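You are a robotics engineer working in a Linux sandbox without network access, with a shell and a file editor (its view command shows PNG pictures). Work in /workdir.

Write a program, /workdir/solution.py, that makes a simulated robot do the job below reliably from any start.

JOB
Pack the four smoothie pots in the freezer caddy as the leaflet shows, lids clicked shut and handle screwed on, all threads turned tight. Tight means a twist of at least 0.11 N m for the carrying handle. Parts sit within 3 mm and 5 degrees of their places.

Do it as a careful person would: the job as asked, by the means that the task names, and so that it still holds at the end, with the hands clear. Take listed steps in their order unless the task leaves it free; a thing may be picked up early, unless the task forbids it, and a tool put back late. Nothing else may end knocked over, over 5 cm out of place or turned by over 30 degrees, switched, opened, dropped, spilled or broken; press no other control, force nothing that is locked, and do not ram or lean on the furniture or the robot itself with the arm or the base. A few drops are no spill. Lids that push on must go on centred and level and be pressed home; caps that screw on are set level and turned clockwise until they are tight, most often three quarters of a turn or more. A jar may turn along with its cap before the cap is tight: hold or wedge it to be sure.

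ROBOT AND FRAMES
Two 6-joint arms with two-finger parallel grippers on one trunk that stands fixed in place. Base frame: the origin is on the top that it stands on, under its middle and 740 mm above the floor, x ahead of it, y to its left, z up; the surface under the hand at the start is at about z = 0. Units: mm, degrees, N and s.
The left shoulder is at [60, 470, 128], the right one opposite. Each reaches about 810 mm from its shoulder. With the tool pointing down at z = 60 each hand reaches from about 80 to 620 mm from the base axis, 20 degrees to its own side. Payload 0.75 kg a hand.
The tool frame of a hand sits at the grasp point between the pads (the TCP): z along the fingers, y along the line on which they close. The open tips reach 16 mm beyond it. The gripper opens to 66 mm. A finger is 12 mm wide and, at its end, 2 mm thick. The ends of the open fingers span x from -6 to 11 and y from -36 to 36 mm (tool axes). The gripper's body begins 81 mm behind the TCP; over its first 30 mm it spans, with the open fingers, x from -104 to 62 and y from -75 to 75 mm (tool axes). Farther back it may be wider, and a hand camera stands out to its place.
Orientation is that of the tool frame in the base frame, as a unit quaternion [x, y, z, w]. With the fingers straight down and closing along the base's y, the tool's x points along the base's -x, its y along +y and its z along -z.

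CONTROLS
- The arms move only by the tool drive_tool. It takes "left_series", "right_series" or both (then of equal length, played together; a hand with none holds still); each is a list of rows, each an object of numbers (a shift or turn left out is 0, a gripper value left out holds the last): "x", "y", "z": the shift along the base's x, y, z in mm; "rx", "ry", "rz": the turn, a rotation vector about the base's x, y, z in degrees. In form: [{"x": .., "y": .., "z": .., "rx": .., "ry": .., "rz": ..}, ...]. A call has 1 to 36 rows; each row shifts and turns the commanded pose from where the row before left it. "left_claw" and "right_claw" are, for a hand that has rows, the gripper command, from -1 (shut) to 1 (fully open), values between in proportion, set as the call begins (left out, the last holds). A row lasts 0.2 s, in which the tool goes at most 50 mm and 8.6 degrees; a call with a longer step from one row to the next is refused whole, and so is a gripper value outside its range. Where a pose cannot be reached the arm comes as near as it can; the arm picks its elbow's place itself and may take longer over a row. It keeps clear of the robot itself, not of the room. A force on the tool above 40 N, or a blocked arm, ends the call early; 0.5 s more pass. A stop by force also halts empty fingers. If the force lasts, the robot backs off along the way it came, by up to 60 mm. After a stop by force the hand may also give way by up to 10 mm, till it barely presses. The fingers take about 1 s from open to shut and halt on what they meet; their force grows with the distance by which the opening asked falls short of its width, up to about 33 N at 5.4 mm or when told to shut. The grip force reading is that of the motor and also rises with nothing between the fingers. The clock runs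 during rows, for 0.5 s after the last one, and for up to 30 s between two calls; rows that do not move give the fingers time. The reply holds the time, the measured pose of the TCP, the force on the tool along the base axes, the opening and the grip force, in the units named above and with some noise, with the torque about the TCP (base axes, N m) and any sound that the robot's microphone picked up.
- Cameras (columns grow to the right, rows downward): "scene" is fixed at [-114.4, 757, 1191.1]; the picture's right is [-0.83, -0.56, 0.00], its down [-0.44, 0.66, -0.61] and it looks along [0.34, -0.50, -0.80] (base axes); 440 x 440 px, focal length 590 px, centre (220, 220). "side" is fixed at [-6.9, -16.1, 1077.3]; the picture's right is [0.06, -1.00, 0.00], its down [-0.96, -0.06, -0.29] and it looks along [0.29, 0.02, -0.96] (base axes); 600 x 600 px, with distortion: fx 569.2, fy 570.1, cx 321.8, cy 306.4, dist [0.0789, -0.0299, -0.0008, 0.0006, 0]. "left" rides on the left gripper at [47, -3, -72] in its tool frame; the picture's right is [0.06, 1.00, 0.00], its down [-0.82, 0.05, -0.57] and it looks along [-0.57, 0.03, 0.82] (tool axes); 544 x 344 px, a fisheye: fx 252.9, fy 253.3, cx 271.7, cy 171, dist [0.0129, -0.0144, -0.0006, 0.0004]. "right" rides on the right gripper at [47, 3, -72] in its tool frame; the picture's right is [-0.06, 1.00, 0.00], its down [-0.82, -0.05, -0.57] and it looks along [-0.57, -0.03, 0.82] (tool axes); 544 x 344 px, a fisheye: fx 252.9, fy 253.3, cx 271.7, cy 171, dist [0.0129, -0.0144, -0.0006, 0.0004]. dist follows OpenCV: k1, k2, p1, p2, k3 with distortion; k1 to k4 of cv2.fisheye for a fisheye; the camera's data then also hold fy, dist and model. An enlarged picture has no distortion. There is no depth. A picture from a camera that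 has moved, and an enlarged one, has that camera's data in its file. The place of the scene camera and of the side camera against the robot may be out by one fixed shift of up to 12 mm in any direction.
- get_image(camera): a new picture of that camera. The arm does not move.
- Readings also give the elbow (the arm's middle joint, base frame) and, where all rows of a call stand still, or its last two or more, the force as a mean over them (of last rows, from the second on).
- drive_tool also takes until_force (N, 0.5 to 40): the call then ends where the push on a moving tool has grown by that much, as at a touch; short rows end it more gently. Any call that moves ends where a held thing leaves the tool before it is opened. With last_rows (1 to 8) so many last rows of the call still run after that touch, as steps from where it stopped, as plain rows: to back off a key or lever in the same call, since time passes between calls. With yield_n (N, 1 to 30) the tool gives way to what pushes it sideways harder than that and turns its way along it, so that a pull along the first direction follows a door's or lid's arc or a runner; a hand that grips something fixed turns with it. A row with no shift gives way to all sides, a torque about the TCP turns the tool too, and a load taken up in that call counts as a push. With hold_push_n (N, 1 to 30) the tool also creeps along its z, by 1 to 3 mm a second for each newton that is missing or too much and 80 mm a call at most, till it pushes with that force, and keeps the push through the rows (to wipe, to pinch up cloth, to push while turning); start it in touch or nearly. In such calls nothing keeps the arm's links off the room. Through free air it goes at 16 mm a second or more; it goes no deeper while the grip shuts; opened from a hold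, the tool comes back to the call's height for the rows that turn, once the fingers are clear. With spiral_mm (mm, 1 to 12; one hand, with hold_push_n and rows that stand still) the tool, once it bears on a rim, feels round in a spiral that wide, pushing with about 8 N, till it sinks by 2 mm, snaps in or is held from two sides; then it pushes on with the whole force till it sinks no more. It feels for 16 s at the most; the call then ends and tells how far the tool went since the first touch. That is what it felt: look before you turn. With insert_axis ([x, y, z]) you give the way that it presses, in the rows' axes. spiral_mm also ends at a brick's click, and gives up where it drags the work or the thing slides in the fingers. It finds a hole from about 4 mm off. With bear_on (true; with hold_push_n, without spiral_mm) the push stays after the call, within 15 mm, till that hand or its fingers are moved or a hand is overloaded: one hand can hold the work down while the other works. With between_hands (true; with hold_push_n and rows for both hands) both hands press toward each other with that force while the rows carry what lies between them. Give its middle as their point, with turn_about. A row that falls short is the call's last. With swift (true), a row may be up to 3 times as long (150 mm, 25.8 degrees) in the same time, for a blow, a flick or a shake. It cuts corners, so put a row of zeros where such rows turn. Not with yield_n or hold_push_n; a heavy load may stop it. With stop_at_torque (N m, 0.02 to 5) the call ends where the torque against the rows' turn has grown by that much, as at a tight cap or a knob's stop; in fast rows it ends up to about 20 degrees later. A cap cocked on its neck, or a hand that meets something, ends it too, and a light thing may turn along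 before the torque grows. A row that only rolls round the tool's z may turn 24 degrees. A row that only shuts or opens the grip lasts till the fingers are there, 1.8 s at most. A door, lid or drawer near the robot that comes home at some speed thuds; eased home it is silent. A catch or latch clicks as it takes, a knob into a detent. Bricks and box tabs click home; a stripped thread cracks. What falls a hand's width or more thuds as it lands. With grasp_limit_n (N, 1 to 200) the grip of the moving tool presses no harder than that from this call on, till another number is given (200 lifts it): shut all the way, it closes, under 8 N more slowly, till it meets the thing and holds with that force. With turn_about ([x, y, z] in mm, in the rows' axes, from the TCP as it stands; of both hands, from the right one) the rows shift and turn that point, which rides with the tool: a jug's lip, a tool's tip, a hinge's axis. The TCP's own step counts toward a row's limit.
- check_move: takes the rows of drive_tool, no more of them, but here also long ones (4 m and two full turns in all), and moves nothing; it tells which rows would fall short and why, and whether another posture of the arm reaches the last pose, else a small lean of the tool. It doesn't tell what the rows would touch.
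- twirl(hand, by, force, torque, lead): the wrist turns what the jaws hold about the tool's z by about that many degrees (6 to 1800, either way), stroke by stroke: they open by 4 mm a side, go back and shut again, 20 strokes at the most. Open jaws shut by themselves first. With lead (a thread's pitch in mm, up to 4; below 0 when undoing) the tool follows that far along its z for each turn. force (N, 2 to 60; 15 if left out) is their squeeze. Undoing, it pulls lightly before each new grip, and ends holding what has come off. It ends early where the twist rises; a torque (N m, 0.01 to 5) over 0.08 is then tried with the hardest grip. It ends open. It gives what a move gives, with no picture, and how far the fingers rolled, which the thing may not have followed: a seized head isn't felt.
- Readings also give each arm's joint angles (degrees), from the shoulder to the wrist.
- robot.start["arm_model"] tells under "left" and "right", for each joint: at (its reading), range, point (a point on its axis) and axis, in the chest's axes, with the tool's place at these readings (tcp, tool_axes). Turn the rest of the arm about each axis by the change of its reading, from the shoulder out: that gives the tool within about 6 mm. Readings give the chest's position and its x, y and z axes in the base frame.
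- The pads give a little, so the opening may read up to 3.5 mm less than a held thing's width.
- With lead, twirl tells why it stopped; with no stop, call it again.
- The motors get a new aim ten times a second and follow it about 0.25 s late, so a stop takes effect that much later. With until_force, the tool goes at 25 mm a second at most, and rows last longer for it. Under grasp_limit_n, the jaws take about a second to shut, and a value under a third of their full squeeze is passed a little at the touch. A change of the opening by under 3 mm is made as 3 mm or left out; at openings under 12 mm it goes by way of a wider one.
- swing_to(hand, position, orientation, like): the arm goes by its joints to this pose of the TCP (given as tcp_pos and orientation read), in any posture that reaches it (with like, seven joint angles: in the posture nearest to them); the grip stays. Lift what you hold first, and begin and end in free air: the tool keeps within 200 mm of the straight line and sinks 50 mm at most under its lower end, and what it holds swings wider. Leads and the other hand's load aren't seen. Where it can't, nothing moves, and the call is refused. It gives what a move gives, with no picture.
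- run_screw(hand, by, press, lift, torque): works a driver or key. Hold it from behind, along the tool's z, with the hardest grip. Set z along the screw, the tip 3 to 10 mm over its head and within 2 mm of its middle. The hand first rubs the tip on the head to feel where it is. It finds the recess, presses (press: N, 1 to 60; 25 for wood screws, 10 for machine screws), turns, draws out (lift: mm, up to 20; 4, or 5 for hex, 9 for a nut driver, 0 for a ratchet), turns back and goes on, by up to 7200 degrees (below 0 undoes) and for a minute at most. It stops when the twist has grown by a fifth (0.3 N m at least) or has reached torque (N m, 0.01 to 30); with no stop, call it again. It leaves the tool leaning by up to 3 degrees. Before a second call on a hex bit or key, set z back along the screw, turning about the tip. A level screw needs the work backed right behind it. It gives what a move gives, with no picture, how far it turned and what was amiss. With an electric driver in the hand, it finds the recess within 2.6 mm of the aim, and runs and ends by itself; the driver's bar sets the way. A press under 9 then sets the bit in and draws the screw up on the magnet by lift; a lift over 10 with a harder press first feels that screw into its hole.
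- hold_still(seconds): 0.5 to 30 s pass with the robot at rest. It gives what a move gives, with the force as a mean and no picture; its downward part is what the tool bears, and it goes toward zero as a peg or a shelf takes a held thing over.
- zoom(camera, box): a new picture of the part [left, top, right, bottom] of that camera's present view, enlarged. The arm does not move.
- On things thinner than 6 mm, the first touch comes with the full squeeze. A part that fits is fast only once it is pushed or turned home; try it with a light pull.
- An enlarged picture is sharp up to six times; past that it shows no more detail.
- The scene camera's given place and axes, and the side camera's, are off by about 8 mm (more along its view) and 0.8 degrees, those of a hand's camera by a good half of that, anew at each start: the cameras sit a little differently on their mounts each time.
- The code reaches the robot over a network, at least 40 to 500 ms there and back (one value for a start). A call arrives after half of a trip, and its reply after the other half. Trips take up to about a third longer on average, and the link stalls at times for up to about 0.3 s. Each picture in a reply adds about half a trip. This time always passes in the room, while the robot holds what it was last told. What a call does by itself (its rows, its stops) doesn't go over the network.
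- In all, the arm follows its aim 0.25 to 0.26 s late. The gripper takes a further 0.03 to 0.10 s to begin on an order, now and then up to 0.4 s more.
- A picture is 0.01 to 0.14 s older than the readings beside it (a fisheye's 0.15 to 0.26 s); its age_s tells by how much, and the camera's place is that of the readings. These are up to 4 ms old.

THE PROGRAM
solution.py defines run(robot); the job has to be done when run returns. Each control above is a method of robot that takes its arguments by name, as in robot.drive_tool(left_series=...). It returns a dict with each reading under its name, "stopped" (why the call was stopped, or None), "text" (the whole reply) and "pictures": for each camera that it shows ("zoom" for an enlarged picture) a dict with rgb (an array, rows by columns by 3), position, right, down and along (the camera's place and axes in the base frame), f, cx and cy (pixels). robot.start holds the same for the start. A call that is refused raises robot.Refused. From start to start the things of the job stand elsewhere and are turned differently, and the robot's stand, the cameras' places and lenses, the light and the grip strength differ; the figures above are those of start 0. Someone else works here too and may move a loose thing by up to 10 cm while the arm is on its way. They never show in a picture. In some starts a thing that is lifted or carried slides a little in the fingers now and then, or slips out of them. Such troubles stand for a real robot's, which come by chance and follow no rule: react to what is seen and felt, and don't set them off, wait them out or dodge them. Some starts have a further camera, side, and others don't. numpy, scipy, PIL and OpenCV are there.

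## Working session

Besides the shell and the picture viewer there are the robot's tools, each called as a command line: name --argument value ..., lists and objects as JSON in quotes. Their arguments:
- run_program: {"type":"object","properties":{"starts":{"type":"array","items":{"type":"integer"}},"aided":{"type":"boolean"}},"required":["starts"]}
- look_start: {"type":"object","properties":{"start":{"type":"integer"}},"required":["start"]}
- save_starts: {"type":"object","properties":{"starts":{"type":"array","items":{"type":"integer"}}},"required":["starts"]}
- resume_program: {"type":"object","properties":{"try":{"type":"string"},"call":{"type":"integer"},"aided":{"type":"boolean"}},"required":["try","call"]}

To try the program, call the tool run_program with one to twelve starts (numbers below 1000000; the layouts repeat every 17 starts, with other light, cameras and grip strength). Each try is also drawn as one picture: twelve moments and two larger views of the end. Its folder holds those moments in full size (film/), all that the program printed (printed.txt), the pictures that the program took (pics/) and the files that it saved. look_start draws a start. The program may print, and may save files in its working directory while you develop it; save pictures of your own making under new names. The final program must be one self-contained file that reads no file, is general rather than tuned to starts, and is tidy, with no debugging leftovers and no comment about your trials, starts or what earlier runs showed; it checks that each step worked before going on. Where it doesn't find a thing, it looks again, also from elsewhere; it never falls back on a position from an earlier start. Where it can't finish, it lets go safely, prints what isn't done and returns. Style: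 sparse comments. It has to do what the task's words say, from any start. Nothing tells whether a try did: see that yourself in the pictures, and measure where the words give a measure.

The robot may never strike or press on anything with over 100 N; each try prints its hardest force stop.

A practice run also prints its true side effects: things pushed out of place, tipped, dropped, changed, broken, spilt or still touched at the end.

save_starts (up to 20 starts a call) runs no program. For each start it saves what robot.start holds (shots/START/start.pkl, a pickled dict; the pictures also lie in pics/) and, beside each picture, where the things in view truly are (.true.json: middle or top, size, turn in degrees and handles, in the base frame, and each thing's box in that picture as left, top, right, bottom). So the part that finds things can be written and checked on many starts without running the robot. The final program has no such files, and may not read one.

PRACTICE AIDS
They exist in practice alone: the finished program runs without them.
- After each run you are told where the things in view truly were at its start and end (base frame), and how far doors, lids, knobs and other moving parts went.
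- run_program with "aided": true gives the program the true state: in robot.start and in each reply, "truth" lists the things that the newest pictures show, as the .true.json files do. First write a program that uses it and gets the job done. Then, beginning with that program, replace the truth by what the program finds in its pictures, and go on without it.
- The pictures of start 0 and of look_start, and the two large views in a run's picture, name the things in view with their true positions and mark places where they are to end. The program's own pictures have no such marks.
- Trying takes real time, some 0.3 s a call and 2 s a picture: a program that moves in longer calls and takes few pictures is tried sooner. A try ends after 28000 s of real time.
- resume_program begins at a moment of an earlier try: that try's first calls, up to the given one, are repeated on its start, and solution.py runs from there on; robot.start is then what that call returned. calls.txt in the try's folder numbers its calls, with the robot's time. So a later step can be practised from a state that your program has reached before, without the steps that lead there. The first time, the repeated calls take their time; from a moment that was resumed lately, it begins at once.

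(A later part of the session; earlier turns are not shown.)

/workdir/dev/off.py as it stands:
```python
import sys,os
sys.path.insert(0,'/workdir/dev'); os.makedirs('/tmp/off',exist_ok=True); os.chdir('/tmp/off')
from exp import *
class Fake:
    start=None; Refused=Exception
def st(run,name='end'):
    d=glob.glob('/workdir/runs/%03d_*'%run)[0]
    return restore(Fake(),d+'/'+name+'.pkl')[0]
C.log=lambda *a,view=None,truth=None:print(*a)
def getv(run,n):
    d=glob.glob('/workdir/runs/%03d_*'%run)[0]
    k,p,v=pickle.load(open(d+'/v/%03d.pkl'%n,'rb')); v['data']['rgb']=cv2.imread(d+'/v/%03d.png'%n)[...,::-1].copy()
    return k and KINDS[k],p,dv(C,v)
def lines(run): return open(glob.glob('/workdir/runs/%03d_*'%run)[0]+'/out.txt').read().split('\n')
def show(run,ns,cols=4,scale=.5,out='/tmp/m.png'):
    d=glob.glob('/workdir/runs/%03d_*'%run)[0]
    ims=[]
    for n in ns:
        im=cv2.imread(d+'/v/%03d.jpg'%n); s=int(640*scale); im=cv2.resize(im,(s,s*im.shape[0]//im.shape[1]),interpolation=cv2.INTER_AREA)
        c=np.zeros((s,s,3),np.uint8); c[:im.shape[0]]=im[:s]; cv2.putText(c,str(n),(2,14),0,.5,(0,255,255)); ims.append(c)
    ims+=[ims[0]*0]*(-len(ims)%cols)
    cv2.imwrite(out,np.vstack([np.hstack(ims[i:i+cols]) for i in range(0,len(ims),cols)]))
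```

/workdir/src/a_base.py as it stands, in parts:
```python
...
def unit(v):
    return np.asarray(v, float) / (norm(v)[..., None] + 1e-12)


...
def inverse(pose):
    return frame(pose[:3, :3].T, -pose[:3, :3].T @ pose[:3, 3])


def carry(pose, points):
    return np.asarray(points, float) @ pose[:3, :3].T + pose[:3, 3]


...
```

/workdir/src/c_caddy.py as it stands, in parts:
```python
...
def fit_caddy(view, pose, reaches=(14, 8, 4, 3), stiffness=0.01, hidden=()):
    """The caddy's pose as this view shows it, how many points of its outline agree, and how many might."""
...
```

```bash
cd /workdir; for r in runs/02[456]*; do echo $r; grep -E "TROUBLE|FAILED|SLID|Error|search|^ *[0-9]+ end|text" $r/out.txt | grep -v "heard: snap" | cut -c1-200; grep STEP $r/out.txt | tail -1; done
```

```text
runs/024_start1
 259 TROUBLE the spinach block is not in its place
 278 search spinach block False [(array([ 264., -158.]), 0.0), (array([450.,  26.]), 0.0), (array([264., 120.]), 0.0), (array([ 444., -128.]), 0.0)]
 332 search spinach block True [(array([ 300., -390.]), 0.04), (array([ 628., -246.]), 0.0), (array([196., 376.]), 0.0), (array([142., 174.]), 0.0)]
 340 TROUBLE the spinach block was not found
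 421 TROUBLE the blueberry block is no longer where it was
 435 search blueberry block False [(array([ 408., -344.]), 0.77), (array([ 346., -360.]), 0.0), (array([ 394., -376.]), 0.0), (array([ 384., -318.]), 0.0)]
 524   SLID [-0.05  2.61 -2.12 -0.04 -0.07  0.1 ]
 619 TROUBLE the strawberry is not in its place
 642   SLID [ 0.98  1.5  -2.54 -0.   -0.    0.  ]
 838 search handle False [(array([115.,  38.]), 0.08), (array([105.,  90.]), 0.02), (array([71., 86.]), 0.0), (array([-79., -12.]), 0.0)]
 890 search handle True [(array([122.,  14.]), 0.03), (array([136., 188.]), 0.03), (array([132., -22.]), 0.02), (array([124., 152.]), 0.02)]
 897 TROUBLE the handle was not found
 961    text drive_tool ['right hand out of reach, approached as far as the arm can: row 8 (row 8: joint 6 at its end (1 is at the shoulder); short by 1.0 mm and 5.0 degrees)']
 962    text drive_tool ['right hand out of reach, approached as far as the arm can: row 1 (row 1: joint 6 at its end (1 is at the shoulder); short by 3.0 mm and 7.0 degrees)']
 963    text drive_tool ['right hand out of reach, approached as far as the arm can: row 1 (row 1: joint 6 at its end (1 is at the shoulder); short by 3.0 mm and 7.0 degrees)']
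 964    text drive_tool ['right hand out of reach, approached as far as the arm can: row 1 (row 1: joint 6 at its end (1 is at the shoulder); short by 3.0 mm and 7.0 degrees)']
 965    text drive_tool ['right hand out of reach, approached as far as the arm can: row 1 (row 1: joint 6 at its end (1 is at the shoulder); short by 3.0 mm and 7.0 degrees)']
 966    text drive_tool ['right hand out of reach, approached as far as the arm can: row 1 (row 1: joint 6 at its end (1 is at the shoulder); short by 3.0 mm and 7.0 degrees)']
 969    text drive_tool ['right hand out of reach, approached as far as the arm can: row 1 (row 1: joint 6 at its end (1 is at the shoulder); short by 2.0 mm and 7.0 degrees)']
 970    text drive_tool ['right hand out of reach, approached as far as the arm can: row 1 (row 1: joint 6 at its end (1 is at the shoulder); short by 1.0 mm and 4.0 degrees)']
 973    text drive_tool ['right hand out of reach, approached as far as the arm can: row 1 (row 1: joint 6 at its end (1 is at the shoulder); short by 4.0 mm and 6.0 degrees)']
 990    text drive_tool ['right hand out of reach, approached as far as the arm can: row 5 (row 5: joint 6 at its end (1 is at the shoulder); short by 1.0 mm and 4.0 degrees)']
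 991    text drive_tool ['right hand out of reach, approached as far as the arm can: row 1 (row 1: joint 6 at its end (1 is at the shoulder); short by 1.0 mm and 4.0 degrees)']
 992    text drive_tool ['right hand out of reach, approached as far as the arm can: row 1 (row 1: joint 6 at its end (1 is at the shoulder); short by 1.0 mm and 4.0 degrees)']
 995    text drive_tool ['right hand out of reach, approached as far as the arm can: row 1 (row 1: joint 6 at its end (1 is at the shoulder); short by 2.0 mm and 8.0 degrees)']
 997    text drive_tool ['right hand out of reach, approached as far as the arm can: row 1 (row 1: joint 6 at its end (1 is at the shoulder); short by 1.0 mm and 6.0 degrees)']
 999    text drive_tool ['right hand out of reach, approached as far as the arm can: row 33 (row 33: joint 6 at its end (1 is at the shoulder); short by 1.0 mm and 6.0 degrees)']
1000    text drive_tool ['right hand out of reach, approached as far as the arm can: row 1 (row 1: joint 6 at its end (1 is at the shoulder); short by 2.0 mm and 6.0 degrees)']
1001    text drive_tool ['right hand out of reach, approached as far as the arm can: row 1 (row 1: joint 6 at its end (1 is at the shoulder); short by 3.0 mm and 7.0 degrees)']
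1002    text drive_tool ['right hand out of reach, approached as far as the arm can: row 1 (row 1: joint 6 at its end (1 is at the shoulder); short by 3.0 mm and 7.0 degrees)']
1003    text drive_tool ['right hand out of reach, approached as far as the arm can: row 1 (row 1: joint 6 at its end (1 is at the shoulder); short by 3.0 mm and 7.0 degrees)']
1004    text drive_tool ['right hand out of reach, approached as far as the arm can: row 1 (row 1: joint 6 at its end (1 is at the shoulder); short by 3.0 mm and 7.0 degrees)']
1006 TROUBLE the handle is not between the fingers
1009 TROUBLE a pose is out of the right arm's reach
1012 TROUBLE a pose is out of the right arm's reach
1015 TROUBLE a pose is out of the right arm's reach
1018 TROUBLE a pose is out of the right arm's reach
1021 TROUBLE a pose is out of the right arm's reach
1021 FAILED Traceback (most recent call last):
1021 end ['the strawberry is not within 3 mm and 5 degrees of its place']
    P('=== STEP',i,name,'t=%.0f'%max(a.reply.get('clock',0) for a in J.arms),'real %.0f'%(time.time()-T0)); save(J,'s%02d.pkl'%i,i); J.persist(f)
runs/024_start2
 262 TROUBLE the spinach block is not in its place
 281 search spinach block False [(array([248., -60.]), 0.0), (array([292., -66.]), 0.0), (array([414., 146.]), 0.0), (array([330., -56.]), 0.0)]
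 335 search spinach block True [(array([ 344., -202.]), 0.07), (array([-88.,  64.]), 0.0), (array([ 248., -178.]), 0.0), (array([ 274., -108.]), 0.0)]
 344 TROUBLE the spinach block was not found
 391 TROUBLE the carrot block is not in its place
 410 search carrot block False [(array([446., -30.]), 0.04), (array([482., -80.]), 0.04), (array([490., 184.]), 0.03), (array([492., 228.]), 0.03)]
 464 search carrot block True [(array([ 684., -176.]), 0.09), (array([420., -56.]), 0.03), (array([582., 500.]), 0.03), (array([118., 290.]), 0.03)]
 472 TROUBLE the carrot block was not found
 805    text drive_tool ["left hand out of reach, approached as far as the arm can: row 24 (row 24: the arm would meet the robot's body; short by 2.0 mm and 3.0 degrees)"]
 806    text drive_tool ["left hand out of reach, approached as far as the arm can: row 4 (row 4: the arm would meet the robot's body; short by 5.0 mm and 3.0 degrees)"]
 821 TROUBLE the fingers do not get round the lid
 845 TROUBLE the fingers do not get round the lid
 869 TROUBLE the fingers do not get round the lid
 893 TROUBLE the fingers do not get round the lid
 917 TROUBLE the fingers do not get round the lid
 941 TROUBLE the fingers do not get round the lid
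 941 FAILED Traceback (most recent call last):
 941 end ['the raspberry block is not within 3 mm and 5 degrees of its place']
    P('=== STEP',i,name,'t=%.0f'%max(a.reply.get('clock',0) for a in J.arms),'real %.0f'%(time.time()-T0)); save(J,'s%02d.pkl'%i,i); J.persist(f)
runs/024_start3
 152 TROUBLE the pot is no longer where it was
 166 search pot False [(array([352., 265.]), 1.31), (array([394., 179.]), 0.41), (array([412., 405.]), 0.4), (array([348., 165.]), 0.36)]
 197 TROUBLE the pot is not in its place
 213 search pot False [(array([390., -78.]), 0.86), (array([324., -74.]), 0.55), (array([270., 162.]), 0.5), (array([316., 164.]), 0.46)]
 267 search pot True [(array([ 302., -154.]), 0.63), (array([-26., 352.]), 0.48), (array([406., -76.]), 0.47), (array([452., 390.]), 0.44)]
 276 TROUBLE the pot was not found
 293 search pot False [(array([390., -78.]), 0.83), (array([326., -76.]), 0.51), (array([270., 162.]), 0.49), (array([316., 162.]), 0.45)]
 347 search pot True [(array([ 302., -154.]), 0.62), (array([404., -76.]), 0.53), (array([-26., 352.]), 0.48), (array([452., 390.]), 0.43)]
 355 TROUBLE the pot was not found
 371 search pot False [(array([390., -78.]), 0.83), (array([324., -74.]), 0.52), (array([270., 164.]), 0.47), (array([316., 164.]), 0.44)]
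 423 search pot True [(array([ 304., -156.]), 0.67), (array([406., -76.]), 0.46), (array([-24., 352.]), 0.45), (array([ 188., -528.]), 0.43)]
 431 TROUBLE the pot was not found
 447 search pot False [(array([390., -78.]), 0.88), (array([324., -74.]), 0.54), (array([316., 164.]), 0.48), (array([270., 164.]), 0.47)]
 501 search pot True [(array([ 304., -156.]), 0.66), (array([406., -76.]), 0.49), (array([-26., 352.]), 0.48), (array([452., 390.]), 0.43)]
 509 TROUBLE the pot was not found
 509 FAILED Traceback (most recent call last):
    self.search(thing)
  File "/tmp/core_5108.py", line 1263, in search
 509 end []
    P('=== STEP',i,name,'t=%.0f'%max(a.reply.get('clock',0) for a in J.arms),'real %.0f'%(time.time()-T0)); save(J,'s%02d.pkl'%i,i); J.persist(f)
```

```bash
cd /workdir; for s in 1 2; do grep -E "seated|opened|SLID" runs/024_start$s/out.txt | cut -c1-170 | sed 's/  */ /g' | grep -v " pot 0\| lid 0"; echo; done; sed -n '/^ 16[6-9]/,/^ 200/p' runs/024_start3/out.txt | cut -c1-150 | sed 's/  */ /g'
```

```text
 254 opened 43.3 43.3 [-0.1 0.61 0.27 0.13 0.01 -0.02]
 259 seated spinach block 0.21 [ 0.14 -0.09 -0.03] tilt 0.2 arm frame [-0.17 -0.02] right 16 TRUE [-0.33 0.43 -0.05] #42
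 267 seated spinach block 0.13 [ 0.15 -0.08 -0.02] tilt 0.5 arm frame [-0.17 -0.03] right 16 TRUE [-0.33 0.43 -0.05] #43
 348 seated spinach block 0.63 [ 0.28 0. -0.03] tilt 0.4 arm frame [ 0.23 -0.15] left 16 TRUE [-0.33 0.43 -0.05] #52
 378 opened 43.3 43.3 [ 0.37 0.77 0.05 0.11 -0.12 0.08]
 383 seated carrot block 0.73 [-0.21 0.2 -0.02] tilt 0.2 arm frame [ 0.29 -0.01] right 0 TRUE [-0.81 0.65 -0.05] #59
 410 opened 43.3 43.3 [ 0.49 0.85 0.23 0.15 -0.15 0.08]
 415 seated raspberry block 0.59 [ 1.42 0. -0.03] tilt 0.6 arm frame [-1.24 -0.69] right 0 TRUE [ 0.84 0.95 -0.05] #67
 468 opened 43.7 43.3 [ 0.55 0.47 0.08 0.03 -0.12 0.08]
 473 seated blueberry block 0.61 [ 0.36 -0.39 -0.08] tilt 0.4 arm frame [-0.52 0.12] right 0 TRUE [-0.36 -0.24 -0.05] #80
 496 opened 30.4 30.4 [ 0.15 0.78 0.4 0.17 -0.01 -0.01]
 501 seated banana 0.79 [1.18 2.46 0.1 ] tilt 1.0 arm frame [ 0.52 -2.68] right 16 TRUE [ 0.77 3.39 -0.15] #88
 524 SLID [-0.05 2.61 -2.12 -0.04 -0.07 0.1 ]
 545 opened 23.9 24.099999999995397 [-0.2 0.72 -0.03 0.09 -0.07 0.1 ]
 550 seated mango 0.64 [1.18 0.84 0. ] tilt 0.8 arm frame [-0.31 -1.41] right 0 TRUE [1.23 1.58 0.1 ] #101
 614 opened 31.2 30.9 [ 0.34 0.49 -0.13 0.09 -0.09 0.07]
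 619 seated strawberry 0.27 [ 5.54 -1.97 -0.01] tilt 0.4 arm frame [-5.8 -0.96] right 0 TRUE [ 5.84 0.77 -2.6 ] #113
 627 seated strawberry 0.39 [ 5.28 -3.07 -0.04] tilt 0.3 arm frame [-6.11 0.12] right 0 TRUE [ 5.84 0.77 -2.6 ] #114
 642 SLID [ 0.98 1.5 -2.54 -0. -0. 0. ]
 654 opened 35.0 34.3 [ 0.34 0.46 0.33 0.07 -0.06 0.04]
 659 seated kiwi 0.83 [ 1.49 1.13 -0.08] tilt 1.6 arm frame [-0.6 -1.78] right 0 TRUE [ 0.71 1.73 -0.3 ] #122
 954 seated handle 0.47 [-0.02 0.08 3.38] tilt 0.5 arm frame [ 0.06 -0.05] right 0 #168

 257 opened 43.4 43.3 [ 0.28 -0.47 -0.02 -0.09 -0.07 -0. ]
 262 seated spinach block 0.01 [-0.54 0.31 0.03] tilt 0.5 arm frame [0.05 0.62] right 16 TRUE [-1.42 -0.67 -0.05] #43
 270 seated spinach block 0.01 [-0.55 0.3 0.01] tilt 0.2 arm frame [0.03 0.63] right 16 TRUE [-1.42 -0.67 -0.05] #44
 352 seated spinach block 0.69 [-0.6 0.28 0.07] tilt 0.4 arm frame [-0. 0.67] right 16 TRUE [-1.42 -0.67 -0.05] #53
 386 opened 43.7 43.3 [-0.75 -0.45 -0.25 -0.26 -0.07 -0.05]
 391 seated carrot block 0.02 [ 0.9 0.44 -0.02] tilt 0.4 arm frame [ 0.86 -0.52] right 32 TRUE [-0.12 0.15 -0.05] #60
 399 seated carrot block 0.02 [ 0.89 0.52 -0.02] tilt 0.3 arm frame [ 0.92 -0.47] right 32 TRUE [-0.12 0.15 -0.05] #61
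 480 seated carrot block 0.57 [ 0.6 0.15 -0.1 ] tilt 1.0 arm frame [0.21 0.58] left 32 TRUE [-0.12 0.15 -0.05] #70
 513 opened 43.4 43.3 [-0.42 -0.25 0.06 -0.02 0.02 -0.02]
 518 seated raspberry block 0.74 [ 0.48 -3.85 0.03] tilt 0.2 arm frame [-3.11 -2.33] right 0 TRUE [ 0.97 -4.47 -0.05] #78
 542 opened 43.4 43.3 [-0.69 -1.14 0.25 -0.34 0.12 -0.02]
 547 seated blueberry block 0.68 [0.14 0.48 0.09] tilt 0.5 arm frame [0.47 0.18] right 8 TRUE [ 0.06 0.61 -0.05] #85
 584 opened 31.0 30.4 [ 0.22 -0.41 0.05 -0.05 -0.1 0. ]
 589 seated banana 0.84 [0.79 1.93 0.03] tilt 0.2 arm frame [2.08 0.12] right 16 TRUE [ 0.74 1.15 -0.15] #93
 637 opened 23.8 24.099999999995397 [ 0.16 -0.11 0.2 0.11 -0.03 0. ]
 642 seated mango 0.63 [-0.47 1.69 0. ] tilt 0.8 arm frame [-1.66 0.55] left 16 TRUE [-1.03 1.23 0.1 ] #102
 686 opened 30.7 30.9 [ 0.43 -1.64 -1.02 -0.2 0.09 -0.05]
 691 seated strawberry 0.51 [-1.13 -0.3 0.02] tilt 0.4 arm frame [-0.82 0.83] right 0 TRUE [-0.67 -0.31 0.4 ] #112
 724 opened 34.1 34.3 [ 0.09 -0.12 0.7 0.03 -0.12 -0.03]
 729 seated kiwi 0.78 [ 0.39 0.21 -0.02] tilt 0.7 arm frame [ 0.4 -0.18] right 8 TRUE [ 0.06 0.61 -0.3 ] #120

 166 search pot False [(array([352., 265.]), 1.31), (array([394., 179.]), 0.41), (array([412., 405.]), 0.4), (array([348., 165.]), 0.36)]
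 168 inspect pot 0.82 [351.88 265.44 38.22] tilt 0.4 #24
 170 inspect pot 0.8 [352. 265.35 38.25] tilt 0.5 #25
 170 plan pot direct 0.08497356266078832 ('left', 0) relay inf False
 172 above 0.84 [-0.39 0.2 0.02 -0.04 -0.11 0. ] #26
 177 gripped [ 0.64 0.07 0.87 -0.28 -0.23 0.15] w 51.6 [ 35.56 8.3 112.58 -0.32 57.19 -1.5 ]
 180 in hand 0.58 [-0.47 0.08 -0.56 0.22 -0.26 0.06] #27
 180 caddy 316 339 [-0.39 -0.47 0.21 -0.04 0.11 -0.02]
 180 load at [ 0.65 2.76 83.33] TRUE [ 1. 3. 84.]
 183 in hand 0.64 [-0.36 0.14 -0.57 0.06 -0.03 0.03] #28
 183 caddy 264 277 [-0.16 0.3 0.23 -0.01 0.07 -0.03]
 183 load at [ 1.1 0.68 25.51] TRUE [ 2. 0. 26.]
 186 in hand 0.64 [-0.46 0.17 -0.49 0.06 -0.13 0.02] #29
 186 caddy 261 276 [ 0.05 -0.22 0.18 -0.04 0.07 0. ]
 186 load at [ 0.36 0.16 25.22] TRUE [ 1. 0. 25.]
 186 lined up [-0.3 0.4 0.28 -0.15 -0.24 0.05] [58.04 21.91 85.56 -0.03 70.91 18.36]
 190 in hand 0.67 [-0.6 0.17 -0.49 -0.09 -0.58 0.07] #30
 190 caddy 253 273 [ 0.11 -0.17 0.1 -0.1 0.09 -0.01]
 190 load at [ 0.72 0.45 17.59] TRUE [ 1. 0. 18.]
 197 caddy 334 349 [ 0.12 0.52 0.23 0.12 -0. 0.02]
 197 seated pot 0.21 [-1.45 -0.69 -0.51] tilt 1.4 arm frame [-1.6 0.17] left 0 TRUE [-2. -3. 8.] #31
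 197 TROUBLE the pot is not in its place
 203 caddy 400 415 [0.28 0.29 0.24 0.14 0. 0.06]
 205 caddy 333 351 [-0.36 -0.39 0.04 0.12 0.02 -0.07]
 205 seated pot 0.2 [-1.84 -0.59 -0.51] tilt 0.8 arm frame [-1.88 0.46] left 0 TRUE [-2. -3. 8.] #32
 207 inspect pot 0.38 [292.3 91.11 47.37] tilt 1.3 #33
 213 search pot False [(array([390., -78.]), 0.86), (array([324., -74.]), 0.55), (array([270., 162.]), 0.5), (array([316., 164.]), 0.46)]
 216 inspect pot 0.33 [392.48 -83.96 28.64] tilt 90.1 #34
 218 inspect pot 0.29 [324.12 -81.26 27.13] tilt 90.1 #35
 221 inspect pot 0.31 [272.75 165. 33.24] tilt 87.3 #36
 267 search pot True [(array([ 302., -154.]), 0.63), (array([-26., 352.]), 0.48), (array([406., -76.]), 0.47), (array([452., 390.]), 0.44)]
 270 inspect pot 0.17 [ 303.66 -153.82 33.81] tilt 96.4 #37
 273 inspect pot 0.22 [-19.33 355.14 35.69] tilt 91.3 #38
 276 inspect pot 0.32 [409.91 -77.87 37.65] tilt 8.7 #39
 276 TROUBLE the pot was not found
 282 caddy 400 404 [ 0.6 -0.26 0.45 0.01 0.07 0.02]
 284 caddy 225 232 [ 0.06 0.77 1.16 -0.03 -0.01 0. ]
 284 seated pot 0.22 [-1.14 0.01 1.25] tilt 1.8 arm frame [1.04 0.45] right 0 TRUE [-2. -3. 8.] #40
 287 inspect pot 0.37 [291.71 90.04 45.85] tilt 1.8 #41
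 293 search pot False [(array([390., -78.]), 0.83), (array([326., -76.]), 0.51), (array([270., 162.]), 0.49), (array([316., 162.]), 0.45)]
 296 inspect pot 0.34 [387.29 -86.55 35.98] tilt 89.0 #42
 298 inspect pot 0.28 [322.45 -83.9 38.99] tilt 3.2 #43
 301 inspect pot 0.32 [273.44 164.45 30.44] tilt 87.9 #44
 347 search pot True [(array([ 302., -154.]), 0.62), (array([404., -76.]), 0.53), (array([-26., 352.]), 0.48), (array([452., 390.]), 0.43)]
 350 inspect pot 0.2 [ 296.06 -152.79 26.16] tilt 88.9 #45
 352 inspect pot 0.32 [402.36 -84.6 33.61] tilt 91.2 #46
 355 inspect pot 0.21 [-23.09 356.05 23.33] tilt 90.7 #47
 355 TROUBLE the pot was not found
 361 caddy 399 414 [-0.22 -0.36 0.23 0.13 -0.01 0.04]
 363 caddy 334 349 [-0.36 -0.01 0.15 0.14 -0.01 -0.05]
 363 seated pot 0.21 [-2.39 -1. -0.11] tilt 1.0 arm frame [-2.55 0.39] left 0 TRUE [-2. -3. 8.] #48
 365 inspect pot 0.36 [292.52 91.42 48.27] tilt 1.3 #49
 371 search pot False [(array([390., -78.]), 0.83), (array([324., -74.]), 0.52), (array([270., 164.]), 0.47), (array([316., 164.]), 0.44)]
 374 inspect pot 0.31 [387.13 -85.39 29.78] tilt 88.7 #50
 376 inspect pot 0.32 [327.56 -76.32 37.31] tilt 15.2 #51
 379 inspect pot 0.28 [273.75 164.95 31.21] tilt 88.7 #52
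 423 search pot True [(array([ 304., -156.]), 0.67), (array([406., -76.]), 0.46), (array([-24., 352.]), 0.45), (array([ 188., -528.]), 0.43)]
 426 inspect pot 0.17 [ 299.72 -152.5 24.79] tilt 87.0 #53
 428 inspect pot 0.32 [405.03 -83.69 25.59] tilt 89.2 #54
 431 inspect pot 0.2 [-22.4 358.28 37.14] tilt 92.0 #55
 431 TROUBLE the pot was not found
 437 caddy 399 412 [ 0.24 -0.08 0.1 0.12 -0. 0.04]
 439 caddy 335 348 [-0.24 -0.11 0.18 0.12 -0.01 -0.04]
 439 seated pot 0.19 [-2.07 -0.93 -0.44] tilt 0.9 arm frame [-2.25 0.28] left 0 TRUE [-2. -3. 8.] #56
 441 inspect pot 0.39 [292.5 91.07 47.26] tilt 0.7 #57
 447 search pot False [(array([390., -78.]), 0.88), (array([324., -74.]), 0.54), (array([316., 164.]), 0.48), (array([270., 164.]), 0.47)]
 450 inspect pot 0.29 [387.52 -86.56 33.74] tilt 89.6 #58
 452 inspect pot 0.25 [321.1 -75.19 32.33] tilt 88.1 #59
 455 inspect pot 0.27 [316.48 171.29 34.85] tilt 90.3 #60
 501 search pot True [(array([ 304., -156.]), 0.66), (array([406., -76.]), 0.49), (array([-26., 352.]), 0.48), (array([452., 390.]), 0.43)]
 504 inspect pot 0.16 [ 304.69 -153.57 32.63] tilt 91.9 #61
 506 inspect pot 0.33 [404.4 -83.83 26.31] tilt 88.7 #62
 509 inspect pot 0.23 [-23.95 352.15 38.49] tilt 87.2 #63
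 509 TROUBLE the pot was not found
 509 FAILED Traceback (most recent call last):
 File "/workdir/dev/exp.py", line 55, in play
 P('=== STEP',i,name,'t=%.0f'%max(a.reply.get('clock',0) for a in J.arms),'real %.0f'%(time.time()-T0)); save(J,'s%02d.pkl'%i,i); J.persist(f)
 ~~~~~~~~~^^^
 File "/tmp/core_5108.py", line 1738, in persist
 raise last
 File "/tmp/core_5108.py", line 1734, in persist
 return step()
 File "/tmp/core_5108.py", line 1690, in place
 put(thing, well)
 ~~~^^^^^^^^^^^^^
 File "/tmp/core_5108.py", line 1530, in put_pot
 arm, target = self.fetch(pot, self.seat(well, WELL_FLOOR + POT.half), well)
 ~~~~~~~~~~^^^^^^^^^^^^^^^^^^^^^^^^^^^^^^^^^^^^^^^^^^^^^^^^^^^
 File "/tmp/core_5108.py", line 1366, in fetch
 self.search(thing)
 ~~~~~~~~~~~^^^^^^^
 File "/tmp/core_5108.py", line 1263, in search
 raise Trouble("the %s was not found" % kind.name)
core.Trouble: the pot was not found

 509 end []
```

```bash
cd /workdir; sed -i "s#glob.glob('/workdir/runs/%03d_\*'%run)\[0\]#rd(run)#g" dev/off.py; cat >> dev/off.py <<'E'
def rd(run):
    if isinstance(run,tuple): return '/workdir/runs/%03d_start%d'%run
    return glob.glob('/workdir/runs/%03d_*'%run)[0]
def showm(items,cols=4,scale=.5,out='/tmp/m.png',ext='jpg'):
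    ims=[]; s=int(640*scale)
    for run,n in items:
        im=cv2.imread(rd(run)+'/v/%03d.%s'%(n,ext)); im=cv2.resize(im,(s,s*im.shape[0]//im.shape[1]),interpolation=cv2.INTER_AREA)
        c=np.zeros((s,s,3),np.uint8); c[:im.shape[0]]=im[:s]; cv2.putText(c,'%s #%d'%(run,n),(2,14),0,.5,(0,255,255)); ims.append(c)
    ims+=[ims[0]*0]*(-len(ims)%cols)
    cv2.imwrite(out,np.vstack([np.hstack(ims[i:i+cols]) for i in range(0,len(ims),cols)]))
E
cat > /tmp/a.py <<'E'
import sys,re; sys.path.insert(0,'/workdir/dev')
from off import *
A,B,D=(24,1),(24,2),(24,3)
showm([(D,30),(D,31),(D,33),(A,42),(A,87),(A,100),(A,112),(A,113)],4,.6)
E
python3 /tmp/a.py; sed -n '/STEP 10/,/STEP 14/p' runs/024_start1/out.txt | grep -v "caddy\|plan" | cut -c1-130 | sed 's/  */ /g'
```

```text
 473 === STEP 10 banana in its pot t=842 real 904
 475 inspect banana 0.98 [ 230.28 -262.8 20.45] tilt 0.1 #81
 477 inspect banana 0.94 [ 230.56 -262.73 20.02] tilt 0.2 #82
 479 above 0.96 [-0.11 -0.36 0.22 -0.02 -0.02 0.15] #83
 484 gripped [ 0.12 -0.29 0.25 0.44 -0.24 -0.03] w 26.6 [ 51.12 -12.7 145.18 -2.39 30.39 6.1 ]
 488 in hand 0.43 [-0.75 -0.05 -0.23 0.02 -0.01 -0.02] #84
 488 load at [ 1.47 0.18 31.33] TRUE [ 0.7 1.39 31. ]
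 490 in hand 0.56 [-0.68 -0.06 -0.19 0.01 -0.01 -0.01] #85
 490 load at [ 1.4 0.08 13.48] TRUE [ 0.7 1.39 13. ]
 492 in hand 0.55 [-0.67 -0.05 -0.19 0.01 -0.01 -0.01] #86
 492 load at [ 0.58 0.45 13.78] TRUE [-0.3 1.43 13. ]
 492 lined up [-0.52 0.58 -0.71 -0.19 0.15 -0.64] [55.42 38.66 55.56 -0.8 68.45 3.19]
 494 in hand 0.55 [-0.77 -0.02 -0.19 0.01 -0.01 -0.02] #87
 494 load at [ 0.58 -0.03 0.74] TRUE [-0.3 1.43 0.49]
 494 lined up [-0.04 0.53 -0.75 0.17 -0.13 -0.1 ] [55.5 39.63 57.74 -0.98 65.85 3.9 ]
 496 opened 30.4 30.4 [ 0.15 0.78 0.4 0.17 -0.01 -0.01]
 501 seated banana 0.79 [1.18 2.46 0.1 ] tilt 1.0 arm frame [ 0.52 -2.68] right 16 TRUE [ 0.77 3.39 -0.15] #88
 501 === STEP 11 mango in its pot t=890 real 956
 503 inspect mango 0.93 [ 238.52 -212.43 16.32] tilt 1.6 #89
 505 inspect mango 0.76 [ 238.38 -212.28 18.04] tilt 0.2 #90
 507 above 0.93 [-0.25 -0.73 0.51 0.01 0.04 0.12] #91
 514 gripped [ 0.39 -0.23 0.48 0.67 -0.69 -0.18] w 20.9 [ 55.29 4.6 123.61 -0.91 51.31 17.5 ]
 518 in hand 0.45 [-1.25 0.04 -0.5 -0.01 -0.05 0.01] #92
 518 load at [ 0.46 -0.79 30.91] TRUE [ 0.16 -0.38 31. ]
 522 in hand 0.48 [-1.04 -0.04 -0.44 0.08 -0.01 -0.15] #93
 522 load at [ 1.71 0.39 12.41] TRUE [ 1.19 0.58 13. ]
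 524 SLID [-0.05 2.61 -2.12 -0.04 -0.07 0.1 ]
 524 in hand 0.74 [0. 0. 0. 0. 0. 0.] #94
 524 load at [-0.69 0.76 10.04] TRUE [ 0.23 1.62 13. ]
 526 in hand 0.83 [ 0.02 -0.01 -0.05 0.05 0.05 -0.08] #95
 526 load at [ 0.95 0.24 11.54] TRUE [ 2.19 0.55 14. ]
 526 lined up [-0.22 0.88 0.26 0.12 0.26 -0.37] [ 49.7 34.86 60.75 -0.78 82.53 -38.8 ]
 530 in hand 0.61 [ 0.08 -0.23 -0.07 0.1 0.06 -0.17] #96
 530 load at [ 1.07 -0.1 -0.16] TRUE [2.19 0.55 2.52]
 532 in hand 0.63 [ 0.06 -0.23 -0.08 0.09 0.05 -0.15] #97
 532 load at [ 0.99 -0.18 -0.1 ] TRUE [ 2.16 -0.45 2.52]
 534 in hand 0.63 [ 0.12 -0.24 -0.07 0.09 0.06 -0.16] #98
 534 load at [ 0.94 -0.19 0.14] TRUE [ 2.16 -0.45 3.52]
 537 in hand 0.59 [ 0.06 -0.22 -0.08 0.08 0.05 -0.13] #99
 537 load at [ 0.9 0.08 -0.93] TRUE [2.19 0.55 2.52]
 543 in hand 0.6 [ 0.12 -0.23 -0.06 0.08 0.06 -0.14] #100
 543 load at [ 0.45 -0.03 -0.03] TRUE [1.19 0.58 2.52]
 543 lined up [ 0.03 0.29 0.02 0.43 0.09 -0.26] [ 49.71 36.08 63.68 -0.71 78.71 -38.57]
 545 opened 23.9 24.099999999995397 [-0.2 0.72 -0.03 0.09 -0.07 0.1 ]
 550 seated mango 0.64 [1.18 0.84 0. ] tilt 0.8 arm frame [-0.31 -1.41] right 0 TRUE [1.23 1.58 0.1 ] #101
 550 === STEP 12 strawberry in its pot t=967 real 1040
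 552 inspect strawberry 0.82 [ 344.52 -362.77 19.54] tilt 8.5 #102
 554 inspect strawberry 0.71 [ 346.58 -363.96 14.35] tilt 136.0 #103
 556 above 0.67 [ 0.34 0.21 -0.03 0.01 0.01 -0.19] #104
 561 gripped [ 0.2 0.38 -0.29 -0.11 0.08 -0.12] w 26.6 [ 1.32 27.99 105.31 27.71 86.32 31.1 ]
 566 in hand 0.38 [-0.42 -0.11 -0.25 -0.02 -0. 0.04] #105
 572 set down [-0.27 0.72 -1.11 0.12 0.58 0.21] [ -9.01 44.59 81.9 17.99 109.21 -160.2 ]
 579 inspect strawberry 0.78 [ 391.7 -458.08 19.18] tilt 6.2 #106
 581 inspect strawberry 0.73 [ 392.27 -457.95 16.61] tilt 14.5 #107
 583 above 0.71 [-0.46 -0.35 0.31 -0. -0.01 -0. ] #108
 588 gripped [ 0.45 -0.21 0.09 0.16 -0.39 0.41] w 26.2 [ 11.31 8.83 122.69 -20.2 48.88 1.4 ]
 592 in hand 0.43 [-0.48 0.01 -0.26 0.02 -0.01 -0.02] #109
 592 load at [-1.18 -2.47 31.82] TRUE [-2.12 2.05 25. ]
 597 in hand 0.54 [-0.48 0.13 -0.24 -0. -0.01 0. ] #110
 597 load at [ 0.61 -0.84 15.18] TRUE [-0.09 2.98 9. ]
 597 lined up [ 0.74 0.56 -0.69 0.58 -0.41 -0.04] [63.11 41.84 50.29 -0.81 87.2 3.76]
 603 in hand 0.62 [-0.43 0.27 -0.2 -0.03 -0.01 0.03] #111
 603 load at [-0.45 -0.79 -1.53] TRUE [-1.05 4.01 -7.91]
 612 in hand 0.6 [-0.39 0.24 -0.18 -0.03 -0.01 0.03] #112
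 612 load at [0.01 0.02 0.88] TRUE [-1.05 4.01 -5.91]
 612 lined up [-0.01 0.06 -0.88 -0.38 -0.03 1.11] [63.06 41.38 53.47 -0.77 83.49 4.86]
 614 opened 31.2 30.9 [ 0.34 0.49 -0.13 0.09 -0.09 0.07]
 619 seated strawberry 0.27 [ 5.54 -1.97 -0.01] tilt 0.4 arm frame [-5.8 -0.96] right 0 TRUE [ 5.84 0.77 -2.6 ] #113
 619 TROUBLE the strawberry is not in its place
 627 seated strawberry 0.39 [ 5.28 -3.07 -0.04] tilt 0.3 arm frame [-6.11 0.12] right 0 TRUE [ 5.84 0.77 -2.6 ] #114
 627 === STEP 13 kiwi in its pot t=1108 real 1168
 629 inspect kiwi 0.92 [ 298.9 -390.86 17.58] tilt 0.5 #115
 631 inspect kiwi 0.89 [ 298.99 -390.86 17.83] tilt 1.1 #116
 633 above 0.93 [-0.49 -0.18 0. 0.02 -0. 0.03] #117
 639 gripped [ 0.13 -0.55 0.03 -0.18 -0.66 0.59] w 29.6 [ 18.52 -5.39 136.97 -0.69 47.07 4.8 ]
 642 SLID [ 0.98 1.5 -2.54 -0. -0. 0. ]
 642 in hand 0.49 [0. 0. 0. 0. 0. 0.] #118
 642 load at [-3.2 1.95 24.59] TRUE [-3.29 1.87 27. ]
 645 in hand 0.52 [ 0.27 -0.14 0.07 0.03 0. -0.04] #119
 645 load at [ 1.68 -0.34 11.04] TRUE [ 1.64 -0.31 13. ]
 647 in hand 0.54 [ 0.3 -0.17 0.08 0.04 0.01 -0.06] #120
 647 load at [ 0.03 -0.25 11.11] TRUE [-0.36 -0.24 13. ]
 647 lined up [ 0.22 0.09 -0.91 -0.24 -0.15 0.57] [57.9 24.01 79.47 -0.82 75.02 4.65]
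 652 in hand 0.63 [ 0.29 -0.18 0.07 0.04 0. -0.06] #121
 652 load at [ 0.2 -0.37 0.53] TRUE [-0.36 -0.24 2.99]
 652 lined up [ 0.26 0.19 -0.53 0.05 -0.31 0.34] [57.94 25.07 81.3 -0.88 72.39 4.53]
 654 opened 35.0 34.3 [ 0.34 0.46 0.33 0.07 -0.06 0.04]
 659 seated kiwi 0.83 [ 1.49 1.13 -0.08] tilt 1.6 arm frame [-0.6 -1.78] right 0 TRUE [ 0.71 1.73 -0.3 ] #122
 659 === STEP 14 lid on the green pot t=1162 real 1218
```

View /tmp/m.png

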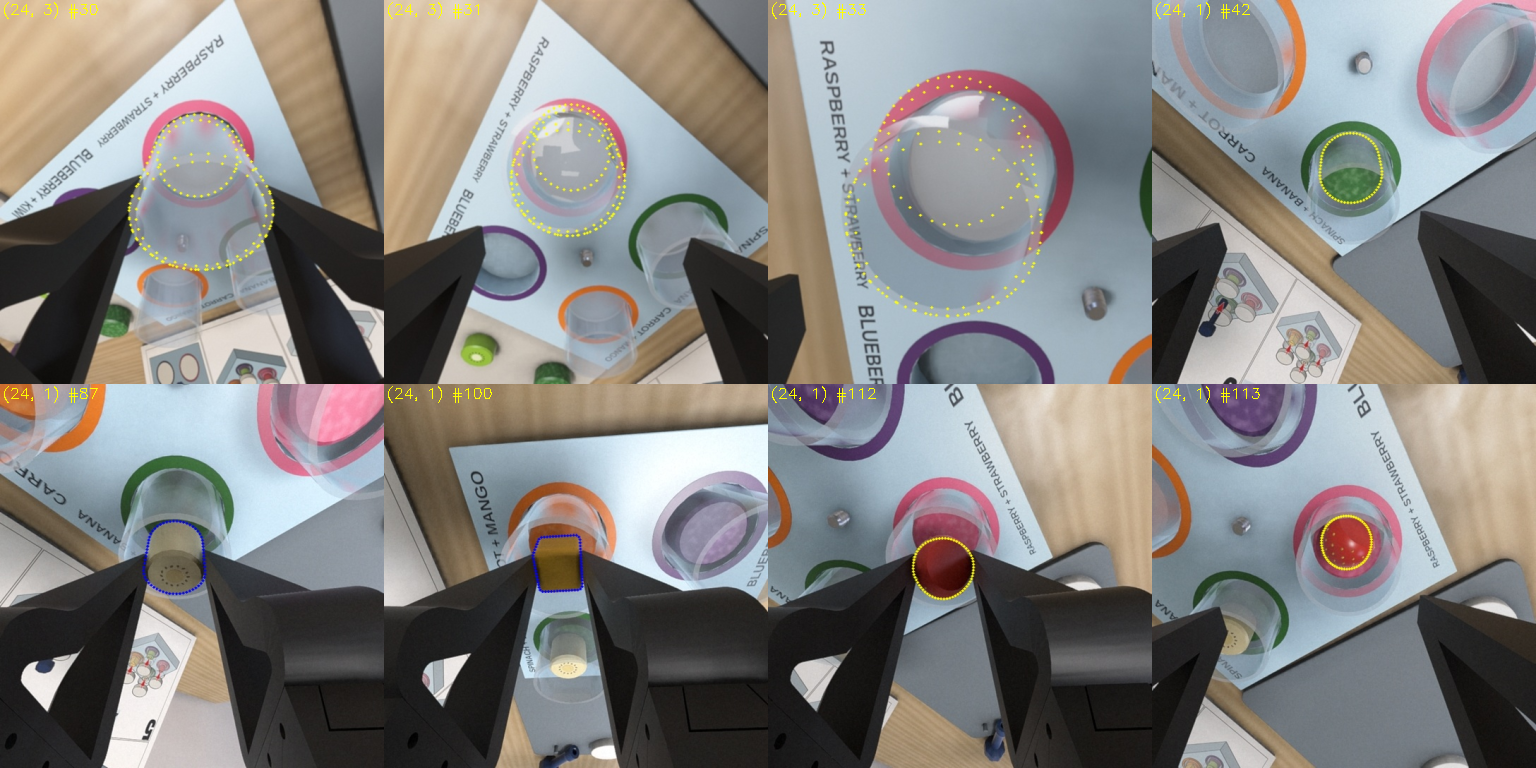

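```bash
cd /workdir; cat > dev/drops.py <<'E'
import sys,re; sys.path.insert(0,'/workdir/dev')
from off import *
def nums(s): return np.array([float(x) for x in re.findall(r'-?\d+\.?\d*',s)])
def table(run):
    L=lines(run); last=None; op=None
    for l in L:
        if ' in hand' in l: last=l
        if ' load at' in l: at=l
        if 'lined up' in l: lu=l
        if ' opened' in l: op=l
        if ' gripped' in l: gr=l
        if ' seated' in l and op:
            k,p,v=getv(run,int(last.split('#')[1])); k2,p2,v2=getv(run,int(l.split('#')[1]))
            hid=[carry(p,k.cloud)]; cad=st(run,'s%02d'%(6)).room.caddy
            c1=fit_caddy(v,cad,(10,6,4,3),.3,hid)[0]; c2=fit_caddy(v2,cad,(10,6,4,3),.3)[0]
            a=inverse(c1)@p; b=inverse(c2)@p2; T=(inverse(c1)@v.tool)[:3,:3]
            y=unit(T[:,1]*[1,1,0]); x=np.cross(UP,y); R=np.c_[x,y]
            creep=nums(op.split('[')[1])[:3]@cad[:3,:3] if '[' in op else np.zeros(3)
            off=nums(l.split('[')[1].split(']')[0])
            print(run,'%-10s'%k.name[:9],'lean %5.1f'%np.degrees(np.arcsin(T[:,2]@-x)),'h %4.1f'%(a[2,3]-b[2,3]),'move',(b-a)[:3,3]@R,'creep',creep@R,'tilt',np.degrees(a[:3,2]@R),'end',off@R,'held',(inverse(v.tool)@p)[:3,3],'w',gr.split(' w ')[1][:4],op.split()[2])
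            op=None
for a in sys.argv[1:]: table(eval(a))
E
python3 dev/drops.py 19 24,1 24,2 | sed 's/  */ /g'
```

```text
19 spinach b lean -1.0 h 50.7 move [-0.58 0.07] creep [0. 0.] tilt [ 0.04 -0.05] end [0.08 0.21] held [-1.05 -0.35 16.67] w 37.7 43.7
19 carrot bl lean -0.6 h 48.5 move [-0.02 1.46] creep [0. 0.] tilt [-0.06 -0.04] end [0.55 0.43] held [ 0.16 -0.29 18.27] w 37.7 42.8
19 raspberry lean 15.0 h 52.0 move [4.86 0.48] creep [0. 0.] tilt [ 0.46 -0.07] end [3.3 0.02] held [ 0.62 -0.29 16.63] w 37.5 43.7
19 blueberry lean -0.9 h 51.7 move [-0.21 1.12] creep [0. 0.] tilt [0.03 0.01] end [0.92 0.32] held [-0.85 -0.31 17.83] w 37.5 43.5
19 banana lean -0.6 h 17.8 move [1.25 0.74] creep [0. 0.] tilt [-0.47 0.03] end [2.01 0.62] held [ 1.14 -0.44 20.9 ] w 26.0 30.1
19 mango lean -0.5 h 16.4 move [0.11 2.7 ] creep [0. 0.] tilt [-0.22 -0.15] end [0.75 1.18] held [-1.1 -0.11 19.62] w 21.2 24.2
19 strawberr lean 19.4 h 25.8 move [-4.28 -0.5 ] creep [0. 0.] tilt [-0.36 -0.02] end [-2.89 -0.32] held [-0.99 -0.21 10.88] w 25.8 30.8
19 kiwi lean -1.3 h 24.0 move [-1.43 1.57] creep [0. 0.] tilt [-0.35 0.05] end [0.37 0.88] held [-0.46 -0.43 17.2 ] w 30.1 34.0
(24, 1) spinach b lean 16.1 h 50.6 move [-0.15 -0.01] creep [-0.45 0.43] tilt [ 0.02 -0.02] end [ 0.17 -0.01] held [-0.51 0.02 16.06] w 37.2 43.3
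(24, 1) carrot bl lean 0.1 h 50.2 move [-0.84 0.02] creep [-0.83 0.21] tilt [0.1 0.16] end [-0.29 -0.01] held [-0.32 -0.02 16.29] w 37.6 43.3
(24, 1) raspberry lean -0.6 h 49.2 move [ 0.52 -0.58] creep [-0.98 -0.06] tilt [-0.59 0.12] end [ 1.24 -0.69] held [ 0.19 0.04 16.52] w 37.2 43.3
(24, 1) blueberry lean -0.1 h 50.5 move [0.01 0.12] creep [-0.69 -0.22] tilt [-0.1 0.2] end [0.52 0.12] held [-0.62 0.03 15.2 ] w 37.6 43.7
(24, 1) banana lean 15.8 h 20.0 move [-1. -2.36] creep [-0.73 0.31] tilt [-0.21 -0.01] end [-0.51 -2.68] held [ 1.52 -0.02 18.34] w 26.6 30.4
(24, 1) mango lean -0.3 h 13.5 move [ 0.71 -0.86] creep [-0.73 0.17] tilt [-0.39 0.07] end [ 1.18 -0.84] held [-2.03 -0.29 20.99] w 20.9 23.9
(24, 1) strawberr lean 0.3 h 28.2 move [ 5.79 -1.08] creep [-0.59 -0.07] tilt [ 0.31 -0.16] end [ 5.78 -1.07] held [-0.56 0.24 7.64] w 26.2 31.2
(24, 1) kiwi lean -0.2 h 23.3 move [ 0.21 -2. ] creep [-0.57 -0.04] tilt [-0.21 -0.22] end [ 0.58 -1.78] held [ 0.18 -0.22 18.49] w 29.6 35.0
(24, 2) spinach b lean 16.6 h 49.1 move [ 0.17 -0.01] creep [ 0.34 -0.43] tilt [ 0.58 -0.16] end [-0.05 0.62] held [ 0.66 -0.06 17.05] w 37.4 43.4
(24, 2) carrot bl lean 32.4 h 51.8 move [-0.46 -0.22] creep [0.75 0.45] tilt [0.33 0.37] end [-0.86 -0.52] held [ 1.79 0.07 15.47] w 37.7 43.7
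(24, 2) raspberry lean -0.3 h 47.5 move [ 2.98 -2.47] creep [0.4 0.28] tilt [-0.34 -0.16] end [ 3.11 -2.33] held [ 1.01 -0.05 17.58] w 37.4 43.4
(24, 2) blueberry lean 8.2 h 48.6 move [-0.07 -0.05] creep [ 1.33 -0.03] tilt [0.18 0.02] end [-0.47 0.18] held [-0.34 -0.04 16.84] w 37.4 43.4
(24, 2) banana lean 16.0 h 21.5 move [-1.73 0.15] creep [ 0.31 -0.35] tilt [ 0.05 -0.1 ] end [-2.08 0.11] held [ 0.7 -0.01 18.26] w 25.9 31.0
(24, 2) mango lean 15.7 h 17.1 move [ 1.2 -0.64] creep [-0.12 0.15] tilt [-0.25 0.14] end [ 1.69 -0.48] held [ 2.69 0.08 18.07] w 20.6 23.8
(24, 2) strawberr lean 0.0 h 26.8 move [1.22 0.57] creep [ 1.31 -1.08] tilt [ 0.01 -0.11] end [0.82 0.83] held [ 0.45 -0.02 7.97] w 26.6 30.7
(24, 2) kiwi lean 7.9 h 25.5 move [-0.03 -0.14] creep [ 0.05 -0.14] tilt [-0.1 -0.2] end [-0.4 -0.18] held [ 0.14 -0.03 16.1 ] w 30.0 34.1
```

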